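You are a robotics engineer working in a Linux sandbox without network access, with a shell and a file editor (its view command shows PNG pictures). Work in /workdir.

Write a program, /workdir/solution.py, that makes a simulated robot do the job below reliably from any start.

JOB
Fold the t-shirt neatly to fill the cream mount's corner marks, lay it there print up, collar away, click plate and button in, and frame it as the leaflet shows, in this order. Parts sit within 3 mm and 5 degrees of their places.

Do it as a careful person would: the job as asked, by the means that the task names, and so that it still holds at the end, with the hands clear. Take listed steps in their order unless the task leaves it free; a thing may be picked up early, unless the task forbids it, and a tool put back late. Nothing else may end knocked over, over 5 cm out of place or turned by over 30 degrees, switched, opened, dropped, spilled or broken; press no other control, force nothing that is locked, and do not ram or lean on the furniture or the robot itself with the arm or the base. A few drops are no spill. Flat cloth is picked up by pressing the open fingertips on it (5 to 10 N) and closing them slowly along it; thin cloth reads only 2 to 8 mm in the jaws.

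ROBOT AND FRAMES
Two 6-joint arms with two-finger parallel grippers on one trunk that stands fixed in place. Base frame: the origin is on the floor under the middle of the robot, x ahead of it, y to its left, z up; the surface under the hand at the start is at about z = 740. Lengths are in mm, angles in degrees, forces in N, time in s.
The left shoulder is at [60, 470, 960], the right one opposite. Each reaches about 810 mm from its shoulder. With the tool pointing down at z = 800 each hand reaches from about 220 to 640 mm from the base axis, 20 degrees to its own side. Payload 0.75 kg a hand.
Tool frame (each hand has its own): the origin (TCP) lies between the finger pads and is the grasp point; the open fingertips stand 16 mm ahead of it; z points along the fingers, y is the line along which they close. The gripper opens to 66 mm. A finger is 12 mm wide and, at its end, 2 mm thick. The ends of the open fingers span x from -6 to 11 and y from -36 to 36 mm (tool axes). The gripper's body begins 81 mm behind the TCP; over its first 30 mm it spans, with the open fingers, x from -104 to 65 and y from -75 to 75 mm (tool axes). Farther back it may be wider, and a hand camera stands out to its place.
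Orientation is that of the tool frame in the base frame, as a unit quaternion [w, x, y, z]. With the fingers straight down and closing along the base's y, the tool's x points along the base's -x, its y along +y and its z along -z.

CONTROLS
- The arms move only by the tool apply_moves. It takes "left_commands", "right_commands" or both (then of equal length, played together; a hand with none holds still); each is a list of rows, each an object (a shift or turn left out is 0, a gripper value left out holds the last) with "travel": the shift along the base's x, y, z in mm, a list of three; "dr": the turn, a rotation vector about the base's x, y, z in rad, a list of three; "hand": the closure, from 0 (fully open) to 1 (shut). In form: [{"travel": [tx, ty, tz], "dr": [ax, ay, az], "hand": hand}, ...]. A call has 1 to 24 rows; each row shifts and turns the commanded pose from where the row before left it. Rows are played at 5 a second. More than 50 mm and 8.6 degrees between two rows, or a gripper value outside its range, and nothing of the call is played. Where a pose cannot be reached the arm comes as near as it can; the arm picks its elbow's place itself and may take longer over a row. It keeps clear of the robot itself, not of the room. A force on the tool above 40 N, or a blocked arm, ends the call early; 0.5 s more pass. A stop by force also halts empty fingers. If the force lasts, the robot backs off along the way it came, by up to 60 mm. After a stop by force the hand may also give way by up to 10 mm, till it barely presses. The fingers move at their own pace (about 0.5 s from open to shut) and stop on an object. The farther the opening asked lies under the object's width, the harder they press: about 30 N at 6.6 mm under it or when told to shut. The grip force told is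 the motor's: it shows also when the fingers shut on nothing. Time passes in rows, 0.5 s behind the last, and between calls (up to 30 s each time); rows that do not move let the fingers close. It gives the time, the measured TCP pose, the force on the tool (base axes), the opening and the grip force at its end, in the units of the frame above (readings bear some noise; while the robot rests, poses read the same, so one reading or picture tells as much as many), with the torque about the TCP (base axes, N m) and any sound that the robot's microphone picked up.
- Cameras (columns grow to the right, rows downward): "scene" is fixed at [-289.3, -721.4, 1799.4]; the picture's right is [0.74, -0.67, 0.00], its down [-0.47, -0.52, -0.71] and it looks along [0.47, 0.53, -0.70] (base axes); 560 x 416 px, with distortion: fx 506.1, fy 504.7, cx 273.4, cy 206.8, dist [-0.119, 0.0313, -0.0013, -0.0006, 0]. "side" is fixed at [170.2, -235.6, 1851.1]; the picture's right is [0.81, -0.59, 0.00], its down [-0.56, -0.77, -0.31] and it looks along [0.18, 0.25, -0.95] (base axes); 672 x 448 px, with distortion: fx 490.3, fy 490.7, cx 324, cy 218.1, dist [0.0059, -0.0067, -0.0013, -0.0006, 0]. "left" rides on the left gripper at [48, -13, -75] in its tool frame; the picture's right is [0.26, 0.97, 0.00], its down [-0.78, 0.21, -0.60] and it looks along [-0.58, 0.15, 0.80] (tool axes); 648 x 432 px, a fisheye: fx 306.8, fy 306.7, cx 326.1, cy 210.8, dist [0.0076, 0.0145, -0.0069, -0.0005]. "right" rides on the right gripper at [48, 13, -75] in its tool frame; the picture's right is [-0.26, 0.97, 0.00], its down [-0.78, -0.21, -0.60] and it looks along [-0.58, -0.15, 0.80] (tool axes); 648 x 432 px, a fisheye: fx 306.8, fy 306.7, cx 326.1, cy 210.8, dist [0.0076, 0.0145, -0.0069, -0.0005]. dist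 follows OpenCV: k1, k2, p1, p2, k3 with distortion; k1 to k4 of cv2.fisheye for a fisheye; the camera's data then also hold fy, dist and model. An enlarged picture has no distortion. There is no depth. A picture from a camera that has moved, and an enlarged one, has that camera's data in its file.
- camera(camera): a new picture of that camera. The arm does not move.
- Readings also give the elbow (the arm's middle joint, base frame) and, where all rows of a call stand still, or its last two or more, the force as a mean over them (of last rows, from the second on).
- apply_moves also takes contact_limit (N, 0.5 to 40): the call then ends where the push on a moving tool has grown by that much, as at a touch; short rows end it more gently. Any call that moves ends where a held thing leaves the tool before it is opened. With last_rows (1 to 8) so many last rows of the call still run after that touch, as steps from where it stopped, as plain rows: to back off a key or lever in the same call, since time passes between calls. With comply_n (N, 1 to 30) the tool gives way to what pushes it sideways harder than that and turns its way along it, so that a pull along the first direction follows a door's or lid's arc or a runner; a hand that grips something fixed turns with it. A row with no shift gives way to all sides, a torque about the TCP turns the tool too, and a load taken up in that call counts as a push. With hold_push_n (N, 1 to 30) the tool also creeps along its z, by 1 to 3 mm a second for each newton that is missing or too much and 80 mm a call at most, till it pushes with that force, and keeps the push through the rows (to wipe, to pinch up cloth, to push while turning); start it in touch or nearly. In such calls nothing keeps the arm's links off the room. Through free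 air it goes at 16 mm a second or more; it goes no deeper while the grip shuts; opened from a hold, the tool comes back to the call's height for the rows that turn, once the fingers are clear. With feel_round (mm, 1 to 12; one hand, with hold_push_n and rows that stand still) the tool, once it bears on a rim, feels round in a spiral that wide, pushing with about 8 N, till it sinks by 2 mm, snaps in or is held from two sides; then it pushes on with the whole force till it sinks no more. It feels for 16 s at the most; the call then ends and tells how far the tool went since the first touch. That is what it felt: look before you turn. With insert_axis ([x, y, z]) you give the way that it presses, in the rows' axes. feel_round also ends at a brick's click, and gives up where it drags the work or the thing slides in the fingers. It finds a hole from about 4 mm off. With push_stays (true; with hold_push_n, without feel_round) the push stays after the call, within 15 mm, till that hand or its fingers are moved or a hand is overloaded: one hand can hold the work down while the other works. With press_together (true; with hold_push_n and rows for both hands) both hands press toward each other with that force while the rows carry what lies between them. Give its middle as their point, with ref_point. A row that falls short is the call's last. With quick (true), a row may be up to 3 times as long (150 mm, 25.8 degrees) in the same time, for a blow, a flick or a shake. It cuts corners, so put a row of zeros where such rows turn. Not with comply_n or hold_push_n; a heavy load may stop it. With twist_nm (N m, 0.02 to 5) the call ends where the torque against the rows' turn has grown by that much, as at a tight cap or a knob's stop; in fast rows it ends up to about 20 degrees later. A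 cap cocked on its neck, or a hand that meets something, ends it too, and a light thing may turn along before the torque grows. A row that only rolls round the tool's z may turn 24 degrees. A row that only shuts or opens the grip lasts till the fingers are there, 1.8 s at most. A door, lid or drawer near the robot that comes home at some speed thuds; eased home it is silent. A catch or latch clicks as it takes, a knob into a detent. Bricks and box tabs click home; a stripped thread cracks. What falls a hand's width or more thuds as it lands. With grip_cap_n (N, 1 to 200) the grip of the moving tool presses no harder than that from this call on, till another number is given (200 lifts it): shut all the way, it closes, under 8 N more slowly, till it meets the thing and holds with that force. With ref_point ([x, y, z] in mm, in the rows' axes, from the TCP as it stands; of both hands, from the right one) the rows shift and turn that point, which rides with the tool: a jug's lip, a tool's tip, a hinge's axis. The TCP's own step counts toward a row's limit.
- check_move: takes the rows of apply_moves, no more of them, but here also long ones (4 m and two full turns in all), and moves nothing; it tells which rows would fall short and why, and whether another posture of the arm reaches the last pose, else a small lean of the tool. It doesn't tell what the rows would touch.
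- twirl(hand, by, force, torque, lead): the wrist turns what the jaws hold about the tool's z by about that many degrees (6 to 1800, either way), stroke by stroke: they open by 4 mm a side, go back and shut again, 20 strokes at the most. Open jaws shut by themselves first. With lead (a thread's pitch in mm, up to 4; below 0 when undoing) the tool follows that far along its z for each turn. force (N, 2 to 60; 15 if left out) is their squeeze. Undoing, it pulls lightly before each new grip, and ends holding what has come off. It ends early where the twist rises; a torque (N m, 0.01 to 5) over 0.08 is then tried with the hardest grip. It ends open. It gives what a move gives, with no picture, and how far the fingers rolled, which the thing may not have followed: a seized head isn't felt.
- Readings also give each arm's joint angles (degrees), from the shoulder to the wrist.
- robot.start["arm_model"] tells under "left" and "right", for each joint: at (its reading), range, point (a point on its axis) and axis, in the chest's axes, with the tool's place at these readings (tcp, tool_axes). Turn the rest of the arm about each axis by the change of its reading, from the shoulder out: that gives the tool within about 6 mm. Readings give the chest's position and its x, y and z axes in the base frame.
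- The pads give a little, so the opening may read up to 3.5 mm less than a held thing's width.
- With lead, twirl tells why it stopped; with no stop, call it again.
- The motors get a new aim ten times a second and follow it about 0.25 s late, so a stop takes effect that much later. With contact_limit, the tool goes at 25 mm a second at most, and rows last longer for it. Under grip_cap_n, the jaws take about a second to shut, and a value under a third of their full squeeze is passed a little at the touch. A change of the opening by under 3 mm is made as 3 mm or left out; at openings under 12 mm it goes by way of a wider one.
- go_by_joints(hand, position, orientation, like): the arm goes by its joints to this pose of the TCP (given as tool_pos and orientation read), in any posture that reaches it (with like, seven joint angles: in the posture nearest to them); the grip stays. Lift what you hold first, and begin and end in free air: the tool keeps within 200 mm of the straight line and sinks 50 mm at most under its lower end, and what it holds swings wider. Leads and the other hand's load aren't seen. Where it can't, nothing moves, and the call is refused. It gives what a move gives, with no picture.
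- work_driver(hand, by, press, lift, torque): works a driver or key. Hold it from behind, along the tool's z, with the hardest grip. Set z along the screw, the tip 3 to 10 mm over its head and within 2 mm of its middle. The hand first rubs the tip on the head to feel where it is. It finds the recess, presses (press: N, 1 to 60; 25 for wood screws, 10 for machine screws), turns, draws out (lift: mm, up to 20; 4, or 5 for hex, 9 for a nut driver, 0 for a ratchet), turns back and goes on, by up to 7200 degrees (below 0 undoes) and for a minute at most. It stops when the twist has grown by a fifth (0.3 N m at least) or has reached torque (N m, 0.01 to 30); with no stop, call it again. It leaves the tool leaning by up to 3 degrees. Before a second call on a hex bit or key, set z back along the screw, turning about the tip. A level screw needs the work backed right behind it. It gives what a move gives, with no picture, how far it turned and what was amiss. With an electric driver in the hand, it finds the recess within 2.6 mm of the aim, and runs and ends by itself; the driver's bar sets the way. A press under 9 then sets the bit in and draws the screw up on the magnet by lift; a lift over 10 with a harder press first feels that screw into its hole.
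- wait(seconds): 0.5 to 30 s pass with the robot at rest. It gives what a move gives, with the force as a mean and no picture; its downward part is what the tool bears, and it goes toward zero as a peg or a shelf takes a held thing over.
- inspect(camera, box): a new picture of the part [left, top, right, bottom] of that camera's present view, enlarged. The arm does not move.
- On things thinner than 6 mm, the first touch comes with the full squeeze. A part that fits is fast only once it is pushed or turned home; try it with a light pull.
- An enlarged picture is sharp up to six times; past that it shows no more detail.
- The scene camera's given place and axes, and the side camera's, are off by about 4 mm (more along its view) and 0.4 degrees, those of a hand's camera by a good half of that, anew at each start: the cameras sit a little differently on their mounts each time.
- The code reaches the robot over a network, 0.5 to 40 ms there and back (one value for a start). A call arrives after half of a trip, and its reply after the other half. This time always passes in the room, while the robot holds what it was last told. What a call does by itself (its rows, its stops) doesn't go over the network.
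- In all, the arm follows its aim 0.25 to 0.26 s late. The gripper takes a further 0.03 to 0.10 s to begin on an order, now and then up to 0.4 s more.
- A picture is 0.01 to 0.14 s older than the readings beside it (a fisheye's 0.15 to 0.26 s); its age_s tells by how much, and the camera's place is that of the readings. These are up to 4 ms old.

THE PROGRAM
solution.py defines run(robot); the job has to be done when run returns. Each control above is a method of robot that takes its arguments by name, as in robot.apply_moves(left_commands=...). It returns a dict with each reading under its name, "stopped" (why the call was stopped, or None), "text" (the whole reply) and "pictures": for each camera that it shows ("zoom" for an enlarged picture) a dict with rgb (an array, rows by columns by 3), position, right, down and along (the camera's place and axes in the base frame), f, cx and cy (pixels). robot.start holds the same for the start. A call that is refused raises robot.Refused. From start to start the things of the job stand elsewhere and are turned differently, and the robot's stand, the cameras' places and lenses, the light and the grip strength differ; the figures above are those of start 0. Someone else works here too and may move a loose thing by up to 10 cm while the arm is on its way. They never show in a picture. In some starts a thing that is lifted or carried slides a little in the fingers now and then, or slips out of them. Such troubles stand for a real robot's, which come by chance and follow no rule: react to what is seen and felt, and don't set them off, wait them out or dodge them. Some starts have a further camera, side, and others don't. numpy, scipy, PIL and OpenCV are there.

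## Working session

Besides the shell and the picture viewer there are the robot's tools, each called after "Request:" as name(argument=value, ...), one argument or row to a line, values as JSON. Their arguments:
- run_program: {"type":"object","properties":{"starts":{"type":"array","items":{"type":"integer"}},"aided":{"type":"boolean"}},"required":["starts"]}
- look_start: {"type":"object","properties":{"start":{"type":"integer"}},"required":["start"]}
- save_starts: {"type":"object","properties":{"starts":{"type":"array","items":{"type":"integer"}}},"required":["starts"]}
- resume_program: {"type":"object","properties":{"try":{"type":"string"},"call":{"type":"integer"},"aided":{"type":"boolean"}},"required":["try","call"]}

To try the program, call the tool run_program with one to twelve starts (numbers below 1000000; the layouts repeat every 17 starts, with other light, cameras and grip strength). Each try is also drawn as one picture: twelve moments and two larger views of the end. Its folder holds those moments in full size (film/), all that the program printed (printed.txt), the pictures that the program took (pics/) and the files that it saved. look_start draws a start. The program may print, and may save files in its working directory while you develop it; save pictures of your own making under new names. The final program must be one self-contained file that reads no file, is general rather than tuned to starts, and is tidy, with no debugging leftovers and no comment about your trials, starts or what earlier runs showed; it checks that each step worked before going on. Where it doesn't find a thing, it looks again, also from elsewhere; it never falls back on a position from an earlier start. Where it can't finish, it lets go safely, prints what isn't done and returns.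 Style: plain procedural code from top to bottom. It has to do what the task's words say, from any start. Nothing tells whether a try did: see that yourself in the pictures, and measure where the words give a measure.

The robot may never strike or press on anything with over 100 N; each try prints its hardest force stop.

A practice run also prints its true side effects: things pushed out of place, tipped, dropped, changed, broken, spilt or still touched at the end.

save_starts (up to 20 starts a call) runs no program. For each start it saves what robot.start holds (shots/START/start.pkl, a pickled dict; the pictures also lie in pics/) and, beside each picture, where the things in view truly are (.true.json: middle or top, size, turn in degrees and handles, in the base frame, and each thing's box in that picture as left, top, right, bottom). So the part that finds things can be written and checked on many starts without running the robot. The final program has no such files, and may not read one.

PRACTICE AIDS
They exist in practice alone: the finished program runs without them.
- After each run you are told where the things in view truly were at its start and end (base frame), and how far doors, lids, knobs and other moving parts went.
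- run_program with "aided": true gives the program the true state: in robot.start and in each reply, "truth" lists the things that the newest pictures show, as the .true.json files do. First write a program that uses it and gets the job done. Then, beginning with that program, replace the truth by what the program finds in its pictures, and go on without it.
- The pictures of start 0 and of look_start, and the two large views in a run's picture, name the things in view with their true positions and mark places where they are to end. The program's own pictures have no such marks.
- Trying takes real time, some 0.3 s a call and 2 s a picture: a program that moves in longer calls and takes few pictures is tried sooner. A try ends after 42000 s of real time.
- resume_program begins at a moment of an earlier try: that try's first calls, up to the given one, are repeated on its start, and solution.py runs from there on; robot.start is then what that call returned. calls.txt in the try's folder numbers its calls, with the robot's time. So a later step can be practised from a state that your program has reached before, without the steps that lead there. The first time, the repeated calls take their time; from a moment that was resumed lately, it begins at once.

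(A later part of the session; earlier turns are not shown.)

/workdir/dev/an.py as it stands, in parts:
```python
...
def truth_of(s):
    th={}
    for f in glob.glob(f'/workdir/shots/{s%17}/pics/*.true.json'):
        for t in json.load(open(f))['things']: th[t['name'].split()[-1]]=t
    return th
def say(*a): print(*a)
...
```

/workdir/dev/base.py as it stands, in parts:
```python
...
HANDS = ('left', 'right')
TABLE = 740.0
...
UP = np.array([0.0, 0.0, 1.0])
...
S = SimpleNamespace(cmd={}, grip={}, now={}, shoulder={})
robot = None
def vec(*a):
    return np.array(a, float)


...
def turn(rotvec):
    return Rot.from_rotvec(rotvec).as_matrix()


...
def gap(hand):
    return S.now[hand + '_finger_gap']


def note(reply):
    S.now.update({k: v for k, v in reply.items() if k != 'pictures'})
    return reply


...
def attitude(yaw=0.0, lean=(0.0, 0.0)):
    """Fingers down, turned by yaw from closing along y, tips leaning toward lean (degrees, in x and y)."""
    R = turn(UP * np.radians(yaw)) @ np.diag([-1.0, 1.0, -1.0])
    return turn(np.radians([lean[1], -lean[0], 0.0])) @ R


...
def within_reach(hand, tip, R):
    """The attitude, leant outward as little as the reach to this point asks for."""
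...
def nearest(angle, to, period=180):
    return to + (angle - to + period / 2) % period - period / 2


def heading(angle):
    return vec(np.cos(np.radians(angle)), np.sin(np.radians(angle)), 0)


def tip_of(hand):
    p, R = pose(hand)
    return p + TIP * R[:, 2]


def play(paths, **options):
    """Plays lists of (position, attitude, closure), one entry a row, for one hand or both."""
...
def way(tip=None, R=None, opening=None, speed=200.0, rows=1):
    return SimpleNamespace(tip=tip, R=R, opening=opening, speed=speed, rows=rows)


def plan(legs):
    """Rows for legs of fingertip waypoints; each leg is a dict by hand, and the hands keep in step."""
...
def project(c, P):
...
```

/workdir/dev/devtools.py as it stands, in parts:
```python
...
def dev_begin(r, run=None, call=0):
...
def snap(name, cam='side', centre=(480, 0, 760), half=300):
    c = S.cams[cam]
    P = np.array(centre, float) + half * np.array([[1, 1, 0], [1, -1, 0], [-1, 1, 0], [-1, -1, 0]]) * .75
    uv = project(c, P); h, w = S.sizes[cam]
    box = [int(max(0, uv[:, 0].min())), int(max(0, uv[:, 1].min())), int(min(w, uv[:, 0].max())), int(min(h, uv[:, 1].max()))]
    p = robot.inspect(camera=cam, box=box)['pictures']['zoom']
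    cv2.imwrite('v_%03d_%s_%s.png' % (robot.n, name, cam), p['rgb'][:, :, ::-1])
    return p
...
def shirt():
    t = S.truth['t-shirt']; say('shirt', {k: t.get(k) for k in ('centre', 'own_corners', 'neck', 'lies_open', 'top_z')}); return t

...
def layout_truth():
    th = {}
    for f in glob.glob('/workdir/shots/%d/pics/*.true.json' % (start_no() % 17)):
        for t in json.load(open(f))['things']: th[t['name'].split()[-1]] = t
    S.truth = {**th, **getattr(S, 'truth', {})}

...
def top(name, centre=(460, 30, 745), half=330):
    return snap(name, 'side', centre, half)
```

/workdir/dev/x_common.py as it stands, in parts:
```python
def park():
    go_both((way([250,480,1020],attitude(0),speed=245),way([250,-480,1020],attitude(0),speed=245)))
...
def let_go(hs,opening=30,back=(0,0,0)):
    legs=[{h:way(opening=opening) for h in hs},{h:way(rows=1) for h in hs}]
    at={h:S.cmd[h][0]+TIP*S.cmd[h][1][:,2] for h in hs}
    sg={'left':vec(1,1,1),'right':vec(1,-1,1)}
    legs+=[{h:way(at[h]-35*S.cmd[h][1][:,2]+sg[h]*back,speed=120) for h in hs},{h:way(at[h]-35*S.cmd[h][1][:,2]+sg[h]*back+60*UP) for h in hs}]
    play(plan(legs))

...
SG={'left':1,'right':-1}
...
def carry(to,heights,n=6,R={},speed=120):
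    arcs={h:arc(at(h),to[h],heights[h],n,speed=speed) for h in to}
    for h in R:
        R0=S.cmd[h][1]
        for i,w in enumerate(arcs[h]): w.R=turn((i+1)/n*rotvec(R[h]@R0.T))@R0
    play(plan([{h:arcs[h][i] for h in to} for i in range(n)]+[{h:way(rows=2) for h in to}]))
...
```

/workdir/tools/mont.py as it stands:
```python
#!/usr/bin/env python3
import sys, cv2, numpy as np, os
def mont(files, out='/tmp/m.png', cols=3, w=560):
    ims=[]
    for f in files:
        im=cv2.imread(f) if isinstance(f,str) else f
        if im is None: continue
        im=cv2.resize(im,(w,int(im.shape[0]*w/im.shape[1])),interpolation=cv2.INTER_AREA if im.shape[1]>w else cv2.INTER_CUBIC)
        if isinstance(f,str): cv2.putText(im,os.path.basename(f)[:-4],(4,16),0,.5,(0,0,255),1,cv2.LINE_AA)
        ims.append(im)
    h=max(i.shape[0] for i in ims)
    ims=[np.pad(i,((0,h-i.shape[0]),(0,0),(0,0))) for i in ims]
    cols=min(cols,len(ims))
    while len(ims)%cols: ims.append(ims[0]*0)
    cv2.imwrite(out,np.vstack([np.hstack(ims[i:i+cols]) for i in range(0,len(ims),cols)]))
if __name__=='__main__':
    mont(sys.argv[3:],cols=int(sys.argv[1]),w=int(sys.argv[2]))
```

Request:
run_program(
  starts=[1,18,35,52,69,86,103,120,137,154,171,188],
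  aided=true,
)

```text
start 1: the program ran to its end; ended at 107 s after 40 calls; force stops 1, the hardest at 40 N; side effects: none; picture: runs/011_start1/film.png
truly, at the start (base frame, mm): yellow baby t-shirt middle [513.0, 73.0, 763.0], its own corners (two of the hem, then the upper outer ends) [[569.0, 24.0, 775.0], [417.0, 22.0, 742.0], [499.0, 168.0, 741.0], [588.0, 41.0, 767.0]], the middle of its top edge [579.0, 28.0, 742.0], 25% lying open; open box frame middle [546.0, 376.0, 764.0], turned -80.0 degrees; keepsake plate middle [593.0, -114.0, 748.0], turned -100.0 degrees; keepsake button middle [363.0, -365.0, 748.0], turned 170.0 degrees; peg holder middle [333.0, -253.0, 744.0], turned -90.0 degrees
truly, at the end (base frame, mm): yellow baby t-shirt middle [348.0, -21.0, 755.0], its own corners (two of the hem, then the upper outer ends) [[281.0, 25.0, 751.0], [309.0, 72.0, 750.0], [316.0, 38.0, 755.0], [352.0, -36.0, 754.0]], the middle of its top edge [323.0, -83.0, 781.0], 31% lying open; open box frame middle [546.0, 376.0, 764.0], turned -80.0 degrees; keepsake plate middle [419.0, -453.0, 747.0], turned 179.0 degrees; keepsake button middle [363.0, -365.0, 748.0], turned 170.0 degrees; peg holder middle [333.0, -253.0, 744.0], turned -90.0 degrees

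start 18: the program ran to its end; ended at 158 s after 47 calls; force stops 0; side effects: none; picture: runs/011_start18/film.png
truly, at the start (base frame, mm): yellow baby t-shirt middle [513.0, 73.0, 763.0], its own corners (two of the hem, then the upper outer ends) [[569.0, 24.0, 775.0], [417.0, 23.0, 742.0], [499.0, 169.0, 741.0], [588.0, 41.0, 767.0]], the middle of its top edge [579.0, 28.0, 742.0], 25% lying open; open box frame middle [546.0, 377.0, 764.0], turned -80.0 degrees; keepsake plate middle [593.0, -114.0, 748.0], turned -100.0 degrees; keepsake button middle [363.0, -364.0, 748.0], turned 170.0 degrees; peg holder middle [333.0, -252.0, 744.0], turned -90.0 degrees
truly, at the end (base frame, mm): yellow baby t-shirt middle [346.0, 20.0, 755.0], its own corners (two of the hem, then the upper outer ends) [[305.0, 11.0, 757.0], [298.0, 45.0, 747.0], [340.0, 71.0, 756.0], [332.0, -19.0, 754.0]], the middle of its top edge [258.0, 34.0, 765.0], 26% lying open; open box frame middle [546.0, 377.0, 764.0], turned -80.0 degrees; keepsake plate middle [421.0, -447.0, 748.0], turned 178.0 degrees; keepsake button middle [363.0, -364.0, 748.0], turned 170.0 degrees; peg holder middle [333.0, -252.0, 744.0], turned -90.0 degrees

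start 35: the program ran to its end; ended at 129 s after 39 calls; force stops 1, the hardest at 42 N; side effects: none; picture: runs/011_start35/film.png
truly, at the start (base frame, mm): yellow baby t-shirt middle [513.0, 73.0, 763.0], its own corners (two of the hem, then the upper outer ends) [[569.0, 24.0, 775.0], [417.0, 22.0, 742.0], [499.0, 168.0, 741.0], [588.0, 41.0, 767.0]], the middle of its top edge [579.0, 28.0, 742.0], 25% lying open; open box frame middle [546.0, 376.0, 764.0], turned -80.0 degrees; keepsake plate middle [593.0, -114.0, 748.0], turned -100.0 degrees; keepsake button middle [363.0, -365.0, 748.0], turned 170.0 degrees
truly, at the end (base frame, mm): yellow baby t-shirt middle [359.0, -19.0, 753.0], its own corners (two of the hem, then the upper outer ends) [[285.0, -99.0, 745.0], [321.0, 118.0, 755.0], [382.0, 4.0, 758.0], [380.0, -115.0, 763.0]], the middle of its top edge [346.0, -63.0, 774.0], 32% lying open; open box frame middle [546.0, 376.0, 764.0], turned -80.0 degrees; keepsake plate middle [422.0, -444.0, 747.0], turned 178.0 degrees; keepsake button middle [363.0, -365.0, 748.0], turned 170.0 degrees; peg holder middle [333.0, -253.0, 744.0], turned -90.0 degrees

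start 52: the program ran to its end; ended at 111 s after 39 calls; force stops 0; side effects: none; picture: runs/011_start52/film.png
truly, at the start (base frame, mm): yellow baby t-shirt middle [513.0, 73.0, 763.0], its own corners (two of the hem, then the upper outer ends) [[569.0, 24.0, 775.0], [417.0, 22.0, 742.0], [499.0, 168.0, 741.0], [588.0, 41.0, 767.0]], the middle of its top edge [579.0, 28.0, 742.0], 25% lying open; open box frame middle [546.0, 376.0, 764.0], turned -80.0 degrees; keepsake plate middle [593.0, -114.0, 748.0], turned -100.0 degrees; keepsake button middle [363.0, -365.0, 748.0], turned 170.0 degrees; peg holder middle [333.0, -253.0, 744.0], turned -90.0 degrees
truly, at the end (base frame, mm): yellow baby t-shirt middle [365.0, -20.0, 756.0], its own corners (two of the hem, then the upper outer ends) [[276.0, 58.0, 752.0], [335.0, 101.0, 748.0], [394.0, -6.0, 781.0], [345.0, -49.0, 755.0]], the middle of its top edge [352.0, -100.0, 775.0], 33% lying open; open box frame middle [546.0, 376.0, 764.0], turned -80.0 degrees; keepsake plate middle [420.0, -447.0, 748.0], turned 179.0 degrees; keepsake button middle [363.0, -365.0, 748.0], turned 170.0 degrees; peg holder middle [333.0, -253.0, 744.0], turned -90.0 degrees

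start 69: the program ran to its end; ended at 106 s after 40 calls; force stops 0; side effects: none; picture: runs/011_start69/film.png
truly, at the start (base frame, mm): yellow baby t-shirt middle [513.0, 73.0, 763.0], its own corners (two of the hem, then the upper outer ends) [[569.0, 24.0, 775.0], [417.0, 22.0, 742.0], [499.0, 168.0, 741.0], [588.0, 41.0, 767.0]], the middle of its top edge [579.0, 28.0, 742.0], 25% lying open; open box frame middle [546.0, 376.0, 764.0], turned -80.0 degrees; keepsake plate middle [593.0, -114.0, 748.0], turned -100.0 degrees; keepsake button middle [363.0, -365.0, 748.0], turned 170.0 degrees
truly, at the end (base frame, mm): yellow baby t-shirt middle [374.0, -18.0, 756.0], its own corners (two of the hem, then the upper outer ends) [[297.0, -18.0, 750.0], [331.0, 63.0, 752.0], [442.0, -42.0, 778.0], [346.0, -6.0, 745.0]], the middle of its top edge [367.0, -85.0, 776.0], 30% lying open; open box frame middle [546.0, 376.0, 764.0], turned -80.0 degrees; keepsake plate middle [424.0, -453.0, 747.0], turned 177.0 degrees; keepsake button middle [363.0, -365.0, 748.0], turned 170.0 degrees; peg holder middle [333.0, -253.0, 744.0], turned -90.0 degrees

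start 86: the program ran to its end; ended at 132 s after 47 calls; force stops 0; side effects: none; picture: runs/011_start86/film.png
truly, at the start (base frame, mm): yellow baby t-shirt middle [513.0, 73.0, 763.0], its own corners (two of the hem, then the upper outer ends) [[569.0, 24.0, 775.0], [417.0, 23.0, 742.0], [499.0, 169.0, 741.0], [588.0, 41.0, 767.0]], the middle of its top edge [579.0, 28.0, 742.0], 25% lying open; open box frame middle [546.0, 377.0, 764.0], turned -80.0 degrees; keepsake plate middle [593.0, -114.0, 748.0], turned -100.0 degrees; keepsake button middle [363.0, -364.0, 748.0], turned 170.0 degrees; peg holder middle [333.0, -252.0, 744.0], turned -90.0 degrees
truly, at the end (base frame, mm): yellow baby t-shirt middle [319.0, 18.0, 753.0], its own corners (two of the hem, then the upper outer ends) [[292.0, -14.0, 745.0], [314.0, 76.0, 749.0], [261.0, 50.0, 728.0], [264.0, 24.0, 726.0]], the middle of its top edge [329.0, 16.0, 760.0], 28% lying open; open box frame middle [546.0, 377.0, 764.0], turned -80.0 degrees; keepsake plate middle [422.0, -450.0, 747.0], turned -177.0 degrees; keepsake button middle [363.0, -364.0, 748.0], turned 170.0 degrees; peg holder middle [333.0, -252.0, 744.0], turned -90.0 degrees

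start 103: the program ran to its end; ended at 120 s after 39 calls; force stops 0; side effects: none; picture: runs/011_start103/film.png
truly, at the start (base frame, mm): yellow baby t-shirt middle [513.0, 73.0, 763.0], its own corners (two of the hem, then the upper outer ends) [[569.0, 24.0, 775.0], [417.0, 23.0, 742.0], [499.0, 169.0, 741.0], [588.0, 41.0, 767.0]], the middle of its top edge [579.0, 28.0, 742.0], 25% lying open; open box frame middle [546.0, 377.0, 764.0], turned -80.0 degrees; keepsake plate middle [593.0, -114.0, 748.0], turned -100.0 degrees; keepsake button middle [363.0, -364.0, 748.0], turned 170.0 degrees; peg holder middle [333.0, -252.0, 744.0], turned -90.0 degrees
truly, at the end (base frame, mm): yellow baby t-shirt middle [363.0, -21.0, 757.0], its own corners (two of the hem, then the upper outer ends) [[295.0, 75.0, 751.0], [357.0, 119.0, 747.0], [353.0, 4.0, 758.0], [372.0, -30.0, 751.0]], the middle of its top edge [359.0, -69.0, 786.0], 33% lying open; open box frame middle [546.0, 377.0, 764.0], turned -80.0 degrees; keepsake plate middle [419.0, -454.0, 747.0], turned 179.0 degrees; keepsake button middle [363.0, -364.0, 748.0], turned 170.0 degrees; peg holder middle [333.0, -252.0, 744.0], turned -90.0 degrees

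start 120: the program ran to its end; ended at 115 s after 39 calls; force stops 0; side effects: none; picture: runs/011_start120/film.png
truly, at the start (base frame, mm): yellow baby t-shirt middle [513.0, 73.0, 763.0], its own corners (two of the hem, then the upper outer ends) [[569.0, 24.0, 775.0], [417.0, 23.0, 742.0], [499.0, 169.0, 741.0], [588.0, 41.0, 767.0]], the middle of its top edge [579.0, 28.0, 742.0], 25% lying open; open box frame middle [546.0, 377.0, 764.0], turned -80.0 degrees; keepsake plate middle [593.0, -114.0, 748.0], turned -100.0 degrees; keepsake button middle [363.0, -364.0, 748.0], turned 170.0 degrees; peg holder middle [333.0, -252.0, 744.0], turned -90.0 degrees
truly, at the end (base frame, mm): yellow baby t-shirt middle [345.0, -33.0, 757.0], its own corners (two of the hem, then the upper outer ends) [[273.0, 48.0, 757.0], [329.0, 98.0, 754.0], [391.0, -72.0, 769.0], [322.0, -19.0, 755.0]], the middle of its top edge [314.0, -89.0, 769.0], 29% lying open; open box frame middle [546.0, 377.0, 764.0], turned -80.0 degrees; keepsake plate middle [418.0, -443.0, 747.0], turned 178.0 degrees; keepsake button middle [363.0, -364.0, 748.0], turned 170.0 degrees; peg holder middle [333.0, -252.0, 744.0], turned -90.0 degrees

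start 137: the program ran to its end; ended at 117 s after 40 calls; force stops 1, the hardest at 40 N; side effects: none; picture: runs/011_start137/film.png
truly, at the start (base frame, mm): yellow baby t-shirt middle [513.0, 73.0, 763.0], its own corners (two of the hem, then the upper outer ends) [[569.0, 24.0, 775.0], [417.0, 22.0, 742.0], [499.0, 168.0, 741.0], [588.0, 41.0, 767.0]], the middle of its top edge [579.0, 28.0, 742.0], 25% lying open; open box frame middle [546.0, 376.0, 764.0], turned -80.0 degrees; keepsake plate middle [593.0, -114.0, 748.0], turned -100.0 degrees; keepsake button middle [363.0, -365.0, 748.0], turned 170.0 degrees; peg holder middle [333.0, -253.0, 744.0], turned -90.0 degrees
truly, at the end (base frame, mm): yellow baby t-shirt middle [356.0, -17.0, 756.0], its own corners (two of the hem, then the upper outer ends) [[273.0, 10.0, 760.0], [312.0, 65.0, 752.0], [316.0, 16.0, 758.0], [366.0, -54.0, 749.0]], the middle of its top edge [319.0, -79.0, 775.0], 31% lying open; open box frame middle [546.0, 376.0, 764.0], turned -80.0 degrees; keepsake plate middle [422.0, -449.0, 748.0], turned 177.0 degrees; keepsake button middle [363.0, -365.0, 748.0], turned 170.0 degrees; peg holder middle [333.0, -253.0, 744.0], turned -90.0 degrees

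start 154: the program ran to its end; ended at 149 s after 47 calls; force stops 1, the hardest at 40 N; side effects: none; picture: runs/011_start154/film.png
truly, at the start (base frame, mm): yellow baby t-shirt middle [513.0, 73.0, 763.0], its own corners (two of the hem, then the upper outer ends) [[569.0, 24.0, 775.0], [417.0, 23.0, 742.0], [499.0, 169.0, 741.0], [588.0, 41.0, 767.0]], the middle of its top edge [579.0, 28.0, 742.0], 25% lying open; open box frame middle [546.0, 377.0, 764.0], turned -80.0 degrees; keepsake plate middle [593.0, -114.0, 748.0], turned -100.0 degrees; keepsake button middle [363.0, -364.0, 748.0], turned 170.0 degrees; peg holder middle [333.0, -252.0, 744.0], turned -90.0 degrees
truly, at the end (base frame, mm): yellow baby t-shirt middle [348.0, -24.0, 755.0], its own corners (two of the hem, then the upper outer ends) [[255.0, 23.0, 749.0], [291.0, 74.0, 753.0], [374.0, -28.0, 782.0], [334.0, 19.0, 754.0]], the middle of its top edge [346.0, -97.0, 776.0], 30% lying open; open box frame middle [546.0, 377.0, 764.0], turned -80.0 degrees; keepsake plate middle [666.0, -82.0, 750.0], turned -106.0 degrees; keepsake button middle [363.0, -364.0, 748.0], turned 170.0 degrees; peg holder middle [333.0, -252.0, 744.0], turned -90.0 degrees

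start 171: the program ran to its end; ended at 124 s after 39 calls; force stops 0; side effects: none; picture: runs/011_start171/film.png
truly, at the start (base frame, mm): yellow baby t-shirt middle [513.0, 73.0, 763.0], its own corners (two of the hem, then the upper outer ends) [[569.0, 24.0, 775.0], [417.0, 22.0, 742.0], [499.0, 168.0, 741.0], [588.0, 41.0, 767.0]], the middle of its top edge [579.0, 28.0, 742.0], 25% lying open; open box frame middle [546.0, 376.0, 764.0], turned -80.0 degrees; keepsake plate middle [593.0, -114.0, 748.0], turned -100.0 degrees; keepsake button middle [363.0, -365.0, 748.0], turned 170.0 degrees; peg holder middle [333.0, -253.0, 744.0], turned -90.0 degrees
truly, at the end (base frame, mm): yellow baby t-shirt middle [351.0, -20.0, 757.0], its own corners (two of the hem, then the upper outer ends) [[277.0, 73.0, 756.0], [369.0, 129.0, 752.0], [360.0, -20.0, 752.0], [337.0, -35.0, 757.0]], the middle of its top edge [334.0, -7.0, 761.0], 35% lying open; open box frame middle [546.0, 376.0, 764.0], turned -80.0 degrees; keepsake plate middle [420.0, -449.0, 748.0], turned 178.0 degrees; keepsake button middle [363.0, -365.0, 748.0], turned 170.0 degrees; peg holder middle [333.0, -253.0, 744.0], turned -90.0 degrees

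start 188: the program ran to its end; ended at 108 s after 39 calls; force stops 0; side effects: none; picture: runs/011_start188/film.png
truly, at the start (base frame, mm): yellow baby t-shirt middle [513.0, 73.0, 763.0], its own corners (two of the hem, then the upper outer ends) [[569.0, 24.0, 775.0], [417.0, 22.0, 742.0], [499.0, 168.0, 741.0], [588.0, 41.0, 767.0]], the middle of its top edge [579.0, 28.0, 742.0], 25% lying open; open box frame middle [546.0, 376.0, 764.0], turned -80.0 degrees; keepsake plate middle [593.0, -114.0, 748.0], turned -100.0 degrees; keepsake button middle [363.0, -365.0, 748.0], turned 170.0 degrees; peg holder middle [333.0, -253.0, 744.0], turned -90.0 degrees
truly, at the end (base frame, mm): yellow baby t-shirt middle [489.0, 5.0, 748.0], its own corners (two of the hem, then the upper outer ends) [[323.0, 12.0, 756.0], [319.0, 36.0, 756.0], [544.0, 21.0, 775.0], [550.0, -36.0, 754.0]], the middle of its top edge [640.0, -13.0, 742.0], 47% lying open; open box frame middle [546.0, 376.0, 764.0], turned -80.0 degrees; keepsake plate middle [421.0, -448.0, 748.0], turned 178.0 degrees; keepsake button middle [363.0, -365.0, 748.0], turned 170.0 degrees; peg holder middle [333.0, -253.0, 744.0], turned -90.0 degrees
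```

```bash
cd /workdir; tools/o 11 flat,hems,sleeves,_side_,packet_side 230,680,-170,220 8 1.6 1,18,35,52,69,86,103,188; grep -h "UNREACH\|out of reach\|STOP" runs/011_*/log.txt | cut -c1-420 | sort | uniq | head -20; grep -h "^pinch" runs/011_start{1,35,188}/log.txt
```

```text
#20 apply_moves {'right_commands': 7, 'hold_push_n': 7} real 40.4/1353 t=69.2 | r [552.6, -141.7, 766.9] F[-0.7, 0.4, 0.7] gap 22.1 ['stopped in row 3 (right hand): the held thing left the tool; the commanded pose is now the measured one'] STOP stopped in row 3 (right hand): the held thing left the tool; the commanded pose is now the measured one
#22 apply_moves {'right_commands': 15} real 38.5/1713 t=79.3 | r [550.3, -136.7, 766.0] F[-3.0, -2.1, 0.8] gap 36.3 ['stops so far: 1, the hardest at 42 N', 'stopped in row 15 (right hand): the force on the tool passed its limit at 42 N (the readings are from after the stop); the commanded pose is now the measured one'] STOP stopped in row 15 (right hand): the force on the tool passed its limit at 42 N (the readings 
#27 apply_moves {'left_commands': 7, 'hold_push_n': 7} real 23.6/1609 t=84.5 | l [327.4, 75.2, 760.1] F[0.5, -0.8, 2.7] gap 26.5 ['stopped in row 2 (left hand): the held thing left the tool; the commanded pose is now the measured one'] STOP stopped in row 2 (left hand): the held thing left the tool; the commanded pose is now the measured one
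#31 apply_moves {'left_commands': 16} real 32.9/1939 t=94.8 | l [615.5, 84.9, 756.7] F[3.8, -3.0, -1.4] gap 36.3 ['stops so far: 1, the hardest at 40 N', 'stopped in row 16 (left hand): the force on the tool passed its limit at 40 N (the readings are from after the stop); the commanded pose is now the measured one'] STOP stopped in row 16 (left hand): the force on the tool passed its limit at 40 N (the readings are f
#31 apply_moves {'left_commands': 17} real 36.2/1834 t=89.8 | l [615.8, 82.7, 756.3] F[-2.6, 0.9, 0.3] gap 37.1 ['stops so far: 1, the hardest at 40 N', 'stopped in row 17 (left hand): the force on the tool passed its limit at 40 N (the readings are from after the stop); the commanded pose is now the measured one'] STOP stopped in row 17 (left hand): the force on the tool passed its limit at 40 N (the readings are fr
#34 apply_moves {'left_commands': 18, 'right_commands': 18} real 61.5/2397 t=103.2 | l [568.4, 103.4, 804.3] F[-3.3, 3.5, 0.0] gap 0.0 | r [569.4, -57.7, 799.5] F[-0.4, 0.2, 0.3] gap 2.5 ['stopped in row 4 (left hand): the held thing left the tool; the commanded pose is now the measured one'] STOP stopped in row 4 (left hand): the held thing left the tool; the commanded pose is now the measured one
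#38 apply_moves {'left_commands': 16} real 20.4/2498 t=120.7 | l [613.9, 99.7, 756.5] F[10.6, -7.6, -0.1] gap 34.6 ['stops so far: 1, the hardest at 40 N', 'stopped in row 16 (left hand): the force on the tool passed its limit at 40 N (the readings are from after the stop); the commanded pose is now the measured one'] STOP stopped in row 16 (left hand): the force on the tool passed its limit at 40 N (the readings are
pinch left [425.  27. 740.] [423.9  24.2 741.2] 2.2
pinch left [571.  157.7 740. ] [572.6 154.5 741.9] 3.1
pinch right [ 555.3 -137.9  740. ] [ 554.6 -140.2  743.1] 1.3
pinch left [623.5  70.8 740. ] [627.3  75.  741.8] 0.0
pinch right [616.7 -57.  740. ] [619.9 -47.6 745.4] 2.3
pinch left [425.  27. 740.] [424.3  23.7 741.5] 2.3
pinch left [564.8 165.7 740. ] [565.6 164.3 742.1] 3.6
pinch right [321.2 142.2 740. ] [325.7 140.8 743.1] 0.0
pinch right [ 558.1 -130.2  740. ] [ 556.8 -132.7  743.3] 0.0
pinch left [315.8 -95.7 740. ] [319.5 -93.  741.9] 0.0
pinch left [619.9  80.4 740. ] [617.6  74.4 743.8] 0.0
pinch right [617.  -47.5 740. ] [622.8 -43.8 745.9] 5.0
pinch left [425.  27. 740.] [425.7  24.  741.9] 3.4
pinch left [564.  174.6 740. ] [564.  174.1 742.7] 3.3
pinch right [353.6 154.  740. ] [358.1 155.7 745.1] 1.9
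pinch right [ 557.8 -121.3  740. ] [ 556.  -116.7  744.2] 3.3
pinch left [348.4 -91.9 740. ] [351.6 -87.3 742.9] 2.3
pinch left [619.3  89.4 740. ] [617.2  81.  745.1] 1.6
pinch right [616.6 -38.5 740. ] [617.1 -35.2 747. ] 2.8
```

View /tmp/m.png

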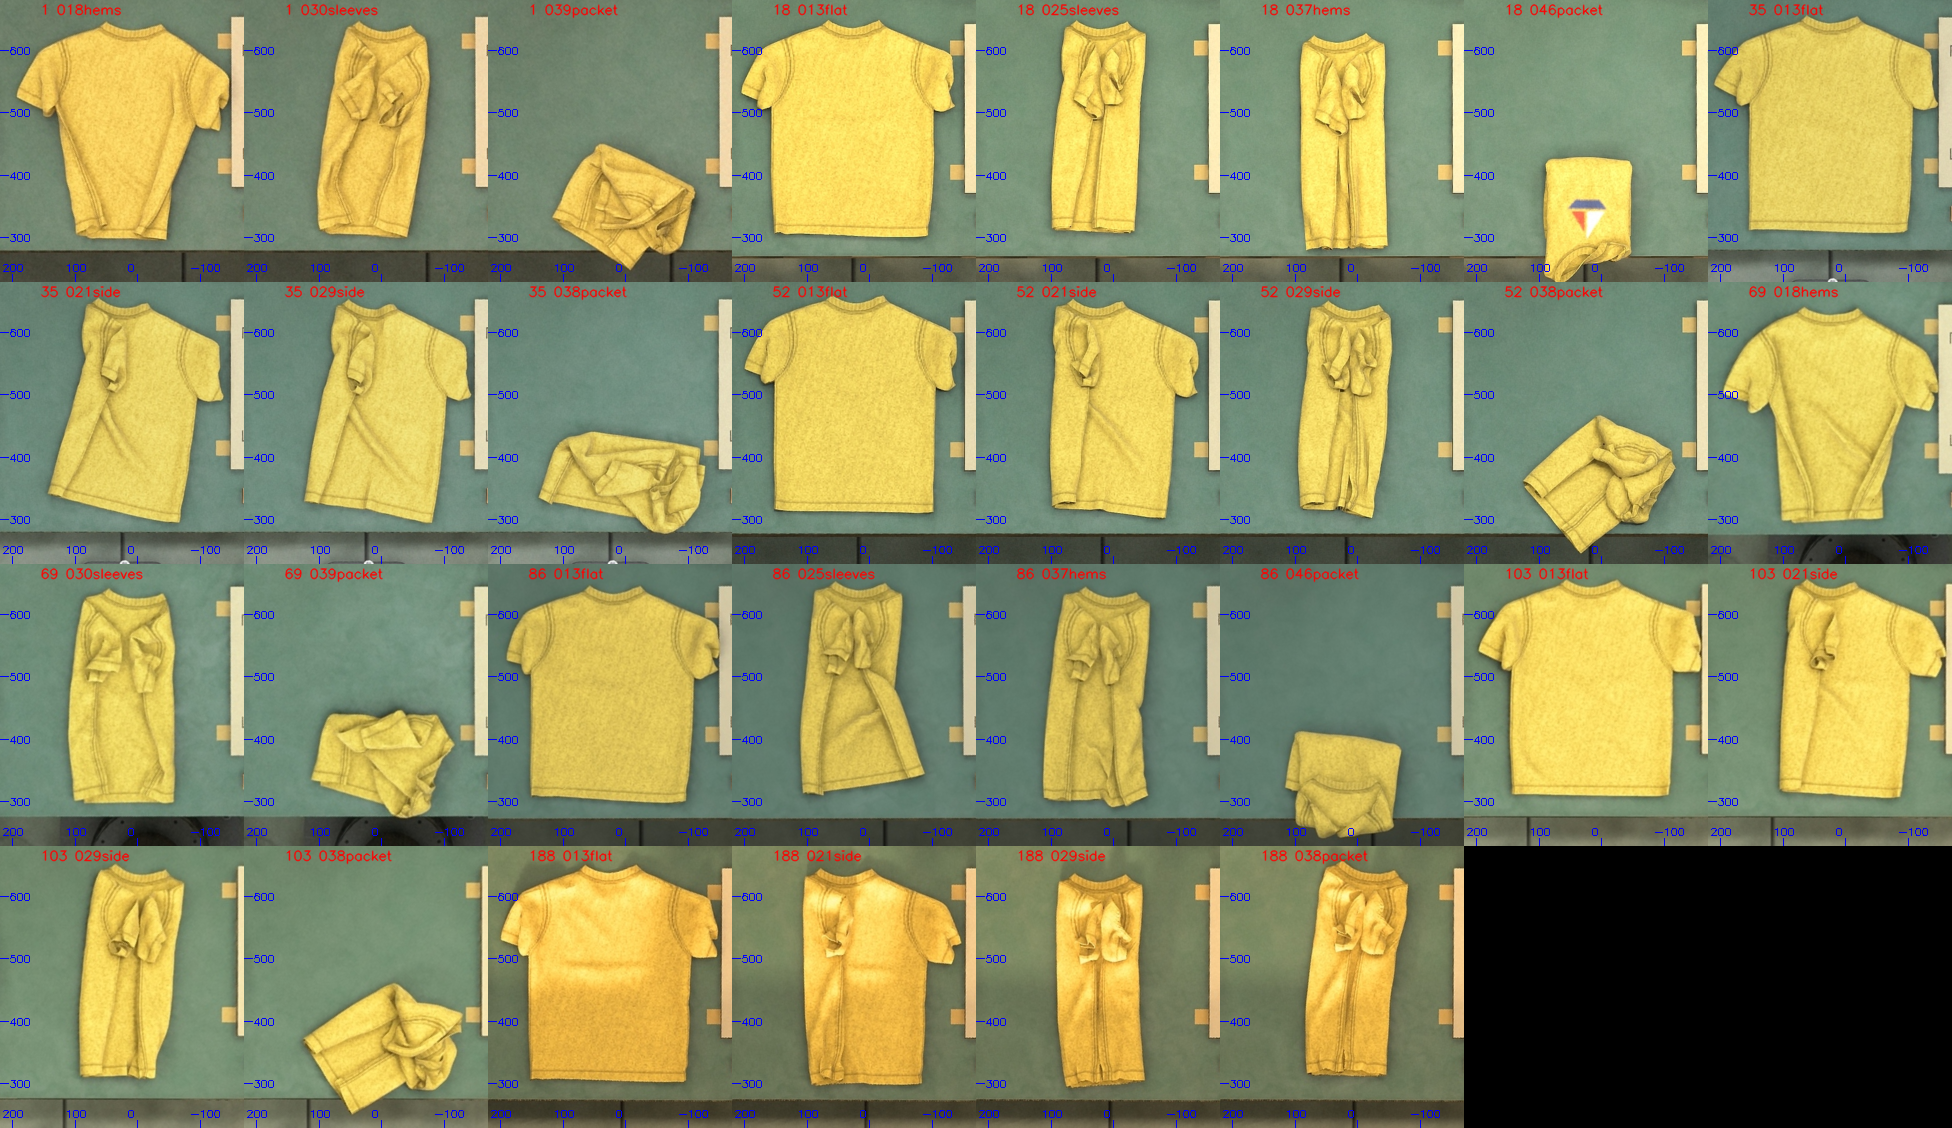

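```bash
cd /workdir; grep "^#" runs/011_start18/log.txt | sed -E "s/apply_moves//; s/_commands//g; s/F\[[^]]*\]//g" | cut -c1-170; tools/v 11 held,packet 6 330 18,86
```

```text
#1  {'left': 8, 'right': 8} real 3.8/4 t=2.2 | l [247.7, 481.4, 1043.9]  gap 66.0 | r [252.3, -478.5, 1040.3]  gap 66.0
#2  {'right': 24} real 11.9/16 t=8.3 | r [568.9, -149.5, 827.0]  gap 18.9
#3  {'right': 24} real 12.2/28 t=13.8 | r [413.6, -449.0, 873.6]  gap 44.7
#4  {'right': 1} real 1.6/29 t=14.5 | r [414.8, -449.1, 911.1]  gap 44.7
#5  {'left': 15} real 20.1/50 t=18.0 | l [421.6, 29.6, 757.1]  gap 35.9
#6  {'left': 7, 'hold_push_n': 7} real 56.6/106 t=20.7 | l [422.2, 27.1, 757.1]  gap 2.3
#7  {'left': 4} real 39.2/145 t=22.1 | l [373.6, 87.9, 776.1]  gap 2.2
#8  {'right': 18} real 134.4/280 t=26.8 | r [532.1, 11.6, 796.1]  gap 1.8
#9  {'left': 24, 'right': 24} real 146.2/426 t=32.1 | l [495.8, 148.0, 918.8]  gap 2.2 | r [494.9, -99.0, 922.8]  gap 1.6
#10  {'left': 11, 'right': 11} real 83.8/510 t=34.9 | l [315.3, 148.7, 764.9]  gap 2.1 | r [314.0, -99.3, 768.6]  gap 1.6
#11  {'left': 6, 'right': 6} real 178.0/688 t=42.2 | l [310.5, 155.8, 847.1]  gap 16.1 | r [311.3, -104.6, 852.9]  gap 15.6
#12  {'left': 9, 'right': 9} real 7.0/695 t=44.5 | l [249.4, 478.7, 1027.2]  gap 16.1 | r [248.5, -479.3, 1036.4]  gap 15.6
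#13 inspect {'camera': 'side', 'box': [234, 162, 455, 367]} real 0.9/696
#14  {'left': 14} real 50.9/747 t=48.5 | l [571.0, 173.0, 758.4]  gap 35.8
#15  {'left': 7, 'hold_push_n': 7} real 272.1/1019 t=56.0 | l [568.4, 171.1, 758.5]  gap 6.6
#16  {'left': 14} real 109.5/1128 t=59.3 | l [558.7, 38.8, 766.7]  gap 3.5
#17  {'left': 6} real 103.4/1232 t=62.6 | l [546.0, 49.1, 832.1]  gap 13.5
#18  {'left': 10} real 15.3/1247 t=65.1 | l [297.8, 399.5, 909.1]  gap 16.5
#19  {'right': 15} real 32.3/1279 t=68.6 | r [557.3, -126.2, 760.5]  gap 35.5
#20  {'right': 7, 'hold_push_n': 7} real 189.0/1468 t=76.3 | r [557.2, -120.6, 761.2]  gap 6.6
#21  {'right': 14} real 93.6/1562 t=79.7 | r [562.1, 11.1, 767.3]  gap 3.6
#22  {'right': 6} real 57.8/1620 t=82.0 | r [539.9, -8.2, 822.9]  gap 15.6
#23  {'right': 10} real 14.4/1634 t=84.5 | r [302.9, -401.6, 909.5]  gap 15.6
#24  {'left': 4, 'right': 4} real 2.8/1637 t=85.9 | l [248.1, 481.3, 1024.2]  gap 16.5 | r [247.2, -481.1, 1027.0]  gap 15.6
#25 inspect {'camera': 'side', 'box': [234, 162, 455, 367]} real 1.8/1639
#26  {'left': 14} real 43.8/1682 t=89.8 | l [332.7, 74.9, 758.4]  gap 37.4
#27  {'left': 7, 'hold_push_n': 7} real 239.3/1922 t=96.5 | l [333.3, 75.7, 758.6]  gap 7.0
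#28  {'left': 8} real 75.7/1997 t=98.6 | l [315.3, 67.7, 762.6]  gap 4.4
#29  {'left': 6} real 242.2/2240 t=106.0 | l [316.2, 61.2, 843.8]  gap 16.4
#30  {'left': 8} real 9.5/2249 t=108.2 | l [295.6, 397.9, 913.4]  gap 16.4
#31  {'right': 16} real 35.3/2284 t=111.9 | r [330.3, 35.0, 760.7]  gap 35.4
#32  {'right': 7, 'hold_push_n': 7} real 302.9/2587 t=123.6 | r [331.0, 33.1, 761.0]  gap 6.9
#33  {'right': 8} real 37.4/2625 t=125.7 | r [314.2, 1.6, 761.7]  gap 3.1
#34  {'right': 6} real 23.4/2648 t=127.7 | r [311.6, 3.0, 837.0]  gap 16.1
#35  {'right': 9} real 3.8/2652 t=130.0 | r [299.9, -398.4, 912.2]  gap 16.1
#36  {'left': 4, 'right': 4} real 2.3/2654 t=131.3 | l [245.1, 476.9, 1027.6]  gap 16.4 | r [242.2, -479.6, 1025.4]  gap 16.1
#37 inspect {'camera': 'side', 'box': [234, 162, 455, 367]} real 0.9/2655
#38  {'left': 16} real 12.9/2668 t=135.1 | l [619.7, 89.2, 759.2]  gap 34.5
#39  {'left': 7, 'hold_push_n': 7} real 76.8/2745 t=142.6 | l [616.7, 85.1, 759.0]  gap 2.0
#40  {'right': 17} real 37.1/2782 t=146.6 | r [615.3, -45.2, 759.4]  gap 34.3
#41  {'right': 7, 'hold_push_n': 7} real 26.4/2809 t=148.9 | r [611.1, -38.6, 759.6]  gap 2.1
#42  {'left': 18, 'right': 18} real 43.6/2852 t=153.0 | l [314.2, 109.6, 765.6]  gap 2.0 | r [309.4, -47.2, 766.0]  gap 1.7
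#43 inspect {'camera': 'side', 'box': [234, 162, 455, 367]} real 0.7/2853
#44  {'left': 6, 'right': 6} real 30.9/2884 t=155.8 | l [296.1, 132.7, 844.6]  gap 21.8 | r [294.3, -68.2, 836.3]  gap 21.7
#45  {'left': 10, 'right': 10} real 7.5/2891 t=158.4 | l [247.7, 485.1, 1020.8]  gap 21.8 | r [242.8, -485.9, 1013.7]  gap 21.7
#46 inspect {'camera': 'side', 'box': [234, 162, 455, 367]} real 0.6/2892
#47 inspect {'camera': 'scene', 'box': [192, 178, 314, 287]} real 0.4/2892
```

View /tmp/m.png

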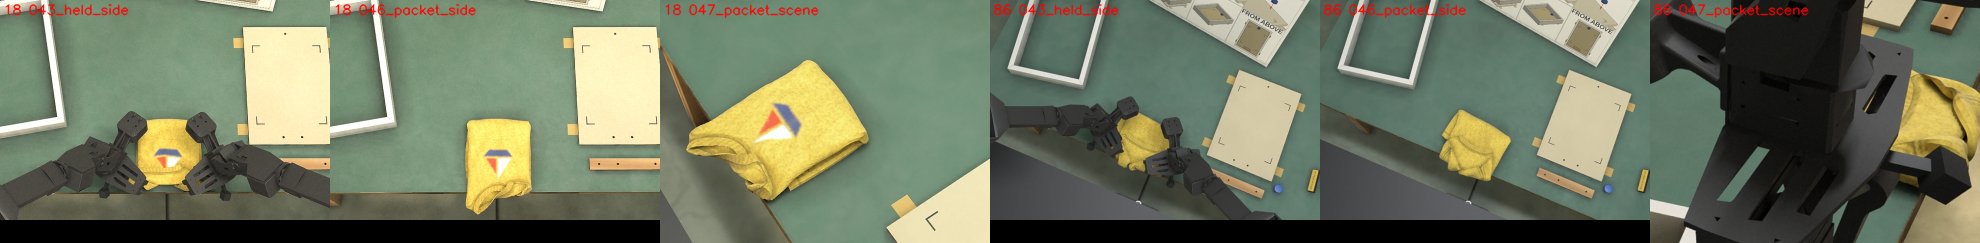

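```bash
cd /workdir; cat > /tmp/c.py <<'E'
exec(open('/workdir/dev/an.py').read())
starts=sorted(int(d) for d in os.listdir('/workdir/shots') if d.isdigit())
W=700; im=np.full((W,W*2,3),255,np.uint8)
cols={'shirt':(0,200,255),'table':(0,150,0),'mount':(150,150,150),'tape':(0,100,255),'holder':(0,0,160),'button':(255,0,0),'frame':(0,0,0)}
for s in starts:
    st=pickle.load(open(f'/workdir/shots/{s}/start.pkl','rb')); t=truth_of(s); H=np.array(t['holder']['centre']); M=H+[177.4,0,5]
    for cam in ('side','scene'):
        c=st['pictures'][cam]; g=cv2.blur(c['rgb'].astype(np.float32),(3,3))
        rs=np.random.RandomState(0)
        def smp(P,r,n=60):
            uv=project(c,np.array(P)+np.c_[rs.uniform(-1,1,(n,2))*r,np.zeros(n)]).round().astype(int)
            ok=(uv[:,0]>=0)&(uv[:,1]>=0)&(uv[:,0]<g.shape[1])&(uv[:,1]<g.shape[0]); v=g[uv[ok,1],uv[ok,0]]
            return v[v.max(1)>70]
        d={'shirt':smp(np.array(t['t-shirt']['centre'])+[0,0,15],35),'table':smp([M[0],M[1]-230,740],60),'mount':smp(M,60),'holder':smp(H+[0,0,5],[3,50],20)}
        tb=smp([M[0],M[1]-230,740],90,300)
        if len(tb)<10: continue
        f=lambda v:np.stack([np.log((v[...,0]+1)/(v[...,1]+1)),np.log((v[...,1]+1)/(v[...,2]+1))],-1)
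        ref=np.median(f(tb),0)
        for k,v in d.items():
            for j,r0 in enumerate((0,ref)):
                for a,b in f(v)-r0: cv2.circle(im,(int(j*W+350+a*400),int(560-b*300)),1,cols[k],-1)
for j in (0,1):
    for a in np.arange(-.8,.81,.2): cv2.putText(im,'%.1f'%a,(int(j*W+340+a*400),690),0,.4,0)
    for b in np.arange(-.2,1.81,.2): cv2.putText(im,'%.1f'%b,(j*W+5,int(563-b*300)),0,.4,0)
cv2.imwrite('/tmp/m.png',im)
E
python3 /tmp/c.py
```

```text
(no output)
```

View /tmp/m.png

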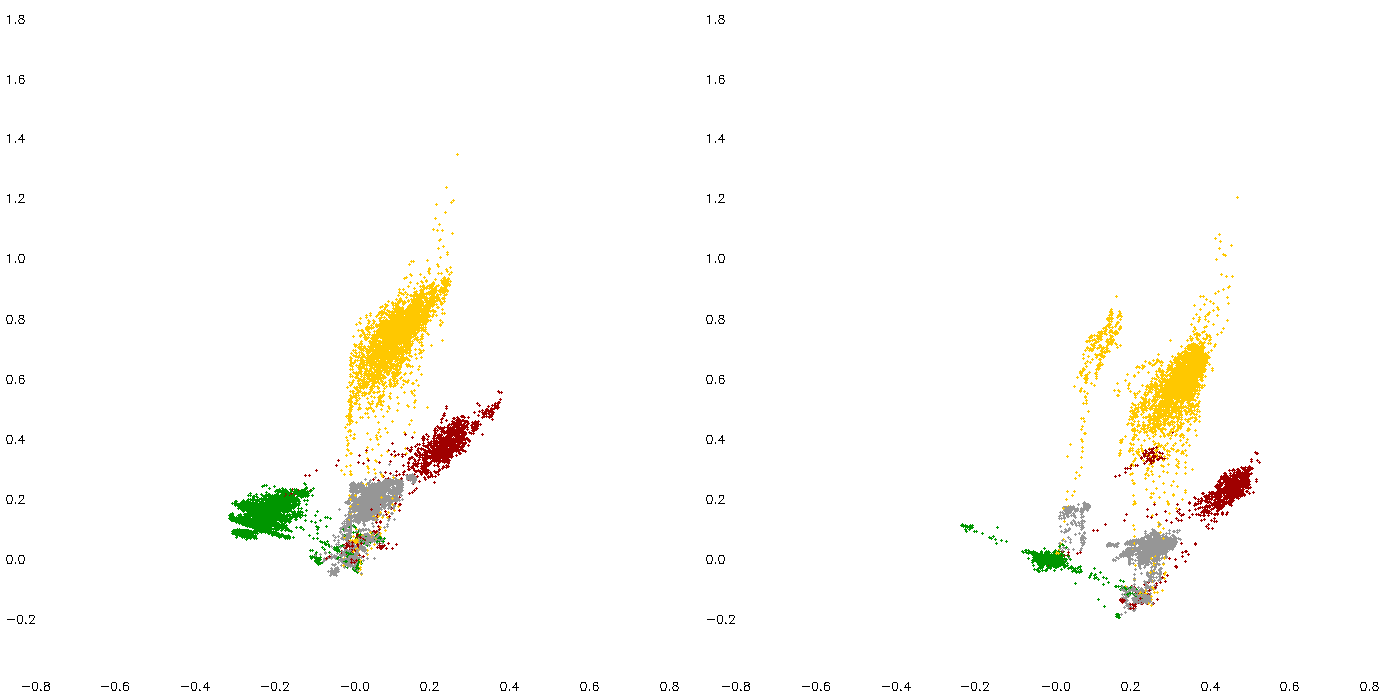

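```bash
cd /workdir; cat > dev/p_1vision.py <<'E'


def sample(img, uv, border=np.nan):
    uv = np.asarray(uv, np.float32)
    flat_uv = uv.reshape(uv.shape[0], -1, 2)
    out = cv2.remap(img, flat_uv[..., 0], flat_uv[..., 1], cv2.INTER_LINEAR, borderValue=border)
    return out.reshape(uv.shape[:-1] + img.shape[2:])


def moved(c, x):
    R = turn(x[3:6])
    return {**c, 'position': c['position'] + x[:3], **{k: R @ c[k] for k in ('right', 'down', 'along')}}


def view(camera, centre, half):
    """An enlarged picture of a square on the table from a fixed camera."""
    c, (h, w) = S.cams[camera], S.sizes[camera]
    uv = project(c, np.asarray(centre, float) + half * vec([1, 1, 0], [1, -1, 0], [-1, 1, 0], [-1, -1, 0]))
    lo, hi = np.clip(uv.min(0), 0, (w - 20, h - 20)), np.clip(uv.max(0), 20, (w, h))
    zoom = robot.inspect(camera=camera, box=[int(v) for v in (*lo, *hi)])['pictures']['zoom']
    return moved(zoom, S.fix[camera])


def top_down(c, lo, hi, z, step=1.0):
    """The picture as seen from above on the level z: rows go along x, columns along y."""
    X, Y = np.meshgrid(np.arange(lo[0], hi[0], step), np.arange(lo[1], hi[1], step), indexing='ij')
    return sample(c['rgb'], project(c, np.stack([X, Y, X * 0 + z], -1)), 0)


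def hues(rgb):
    v = np.log(cv2.blur(rgb.astype(np.float32), (3, 3)) + 2)
    return v[..., 0] - v[..., 1], v[..., 1] - v[..., 2]


def yellow(rgb):
    red, warm = hues(rgb)
    return (red > -0.07) & (warm - 0.7 * red > 0.42) & (rgb.max(-1) > 40)


def disc(n):
    return cv2.getStructuringElement(cv2.MORPH_ELLIPSE, (n, n))


def cloth_outline(c, z=TABLE + 5):
    lo, hi = vec(130, -750), vec(820, 400)
    mask = cv2.morphologyEx(yellow(top_down(c, lo, hi, z)).astype(np.uint8), cv2.MORPH_OPEN, disc(5))
    lines = cv2.findContours(cv2.morphologyEx(mask, cv2.MORPH_CLOSE, disc(5)), cv2.RETR_EXTERNAL, cv2.CHAIN_APPROX_NONE)[0]
    line = max(lines, key=cv2.contourArea)[:, 0, ::-1] + lo
    return np.c_[line, np.full(len(line), TABLE)]
E
cat >> dev/x_common.py <<'E'
def run_no(): return int(os.path.basename(os.getcwd()).split('_')[0])
def true_mount(): layout_truth(); return vec(*S.truth['holder']['centre'][:2],749)+[177.4,0,0]
def quick_fix():
    import importlib.util
    g={}; src=open('/tmp/pnp.py').read().split("if __name__")[0]; exec(src,g)
    S.fix={k:np.zeros(6) for k in S.cams}; S.M=true_mount()
    x=g['fit'](view('side',S.M,170),S.M,np.zeros(6)); S.fix['side']=x[0]; say('fix',x[:4])
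def look(name,centre=(460,30,745),half=230,z=745):
    c=view('side',centre,half); cv2.imwrite('v_%03d_%s_side.png'%(robot.n,name),c['rgb'][:,:,::-1]); return cloth_outline(c,z)
def box_of(L,toward=0):
    (cx,cy),(a,b),ang=cv2.minAreaRect(L[:,:2].astype(np.float32)); ang=nearest(ang,toward,90)
    u=heading(ang); w=np.cross(UP,u); s,t=L@u,L@w
    o=u*(s.min()+s.max())/2+w*(t.min()+t.max())/2+TABLE*UP
    say('box',o,'ang %.1f size %.0f %.0f fill %.2f'%(ang,np.ptp(s),np.ptp(t),cv2.contourArea(L[:,:2].astype(np.float32))/np.ptp(s)/np.ptp(t))); return o,u,w,np.ptp(s),np.ptp(t)
def pinch_many(T,opening=36,rows=2,push=7,z=4):
    R={h:within_reach(h,P-3*UP,Rh) for h,(P,Rh) in T.items()}
    play(plan([{h:way(T[h][0]+60*UP,R[h],opening,speed=245) for h in T},{h:way(T[h][0]+20*UP) for h in T},{h:way(T[h][0]+z*UP,speed=80) for h in T}]))
    play(plan([{h:way(rows=3) for h in T},{h:way(opening=0,rows=rows) for h in T}]),hold_push_n=push)
    say('pinch',[(h,T[h][0],tip_of(h),gap(h)) for h in T])
E
cat > /tmp/e.py <<'E'
def run(r):
    dev_begin(r,'011_start188',29); quick_fix(); v=run_no()-12
    o,u,w,a,b=box_of(look('strip')); o=o-u*a/2
    def P(s,d,h,z=0): return o+u*s+w*d*SG[h]+UP*z
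    if v in(0,1):
        d=b/2-[12,8][v]
        pinch_many({h:(P(12,d,h),attitude(-SG[h]*[50,0][v],(0,-SG[h]*[10,20][v]))) for h in HANDS})
        carry({h:P(a-35,d,h,25) for h in HANDS},{h:115 for h in HANDS},8,speed=180)
        top('held'); let_go(HANDS,26,(8,8,0))
    elif v==2:
        h='right'; pinch_many({h:(P(8,0,h),attitude(90))})
        carry({h:P(a-25,0,h,25)},{h:115},8,speed=180); top('held'); let_go([h],26,(12,0,0))
    park(); box_of(look('packet',z=755)); snap('packet','scene',P(a*.75,0,'left'),170); shirt()
E
cat dev/x_common.py /tmp/e.py | tools/b
```

```text
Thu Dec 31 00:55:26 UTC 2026
```

Request:
resume_program(
  try="011_start188",
  call=29,
  aided=true,
)

```text
start 188: the program ran to its end; ended at 105 s after 11 calls; force stops 0; side effects: none; picture: runs/012_start188/film.png
truly, at the start (base frame, mm): yellow baby t-shirt middle [513.0, 73.0, 763.0], its own corners (two of the hem, then the upper outer ends) [[569.0, 24.0, 775.0], [417.0, 22.0, 742.0], [499.0, 168.0, 741.0], [588.0, 41.0, 767.0]], the middle of its top edge [579.0, 28.0, 742.0], 25% lying open; open box frame middle [546.0, 376.0, 764.0], turned -80.0 degrees; keepsake plate middle [593.0, -114.0, 748.0], turned -100.0 degrees; keepsake button middle [363.0, -365.0, 748.0], turned 170.0 degrees; peg holder middle [333.0, -253.0, 744.0], turned -90.0 degrees
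truly, at the end (base frame, mm): yellow baby t-shirt middle [474.0, 22.0, 748.0], its own corners (two of the hem, then the upper outer ends) [[306.0, 7.0, 758.0], [302.0, 31.0, 756.0], [528.0, 44.0, 776.0], [540.0, -7.0, 755.0]], the middle of its top edge [624.0, 23.0, 742.0], 47% lying open; open box frame middle [546.0, 376.0, 764.0], turned -80.0 degrees; keepsake plate middle [421.0, -448.0, 748.0], turned 178.0 degrees; keepsake button middle [363.0, -365.0, 748.0], turned 170.0 degrees; peg holder middle [333.0, -253.0, 744.0], turned -90.0 degrees
```

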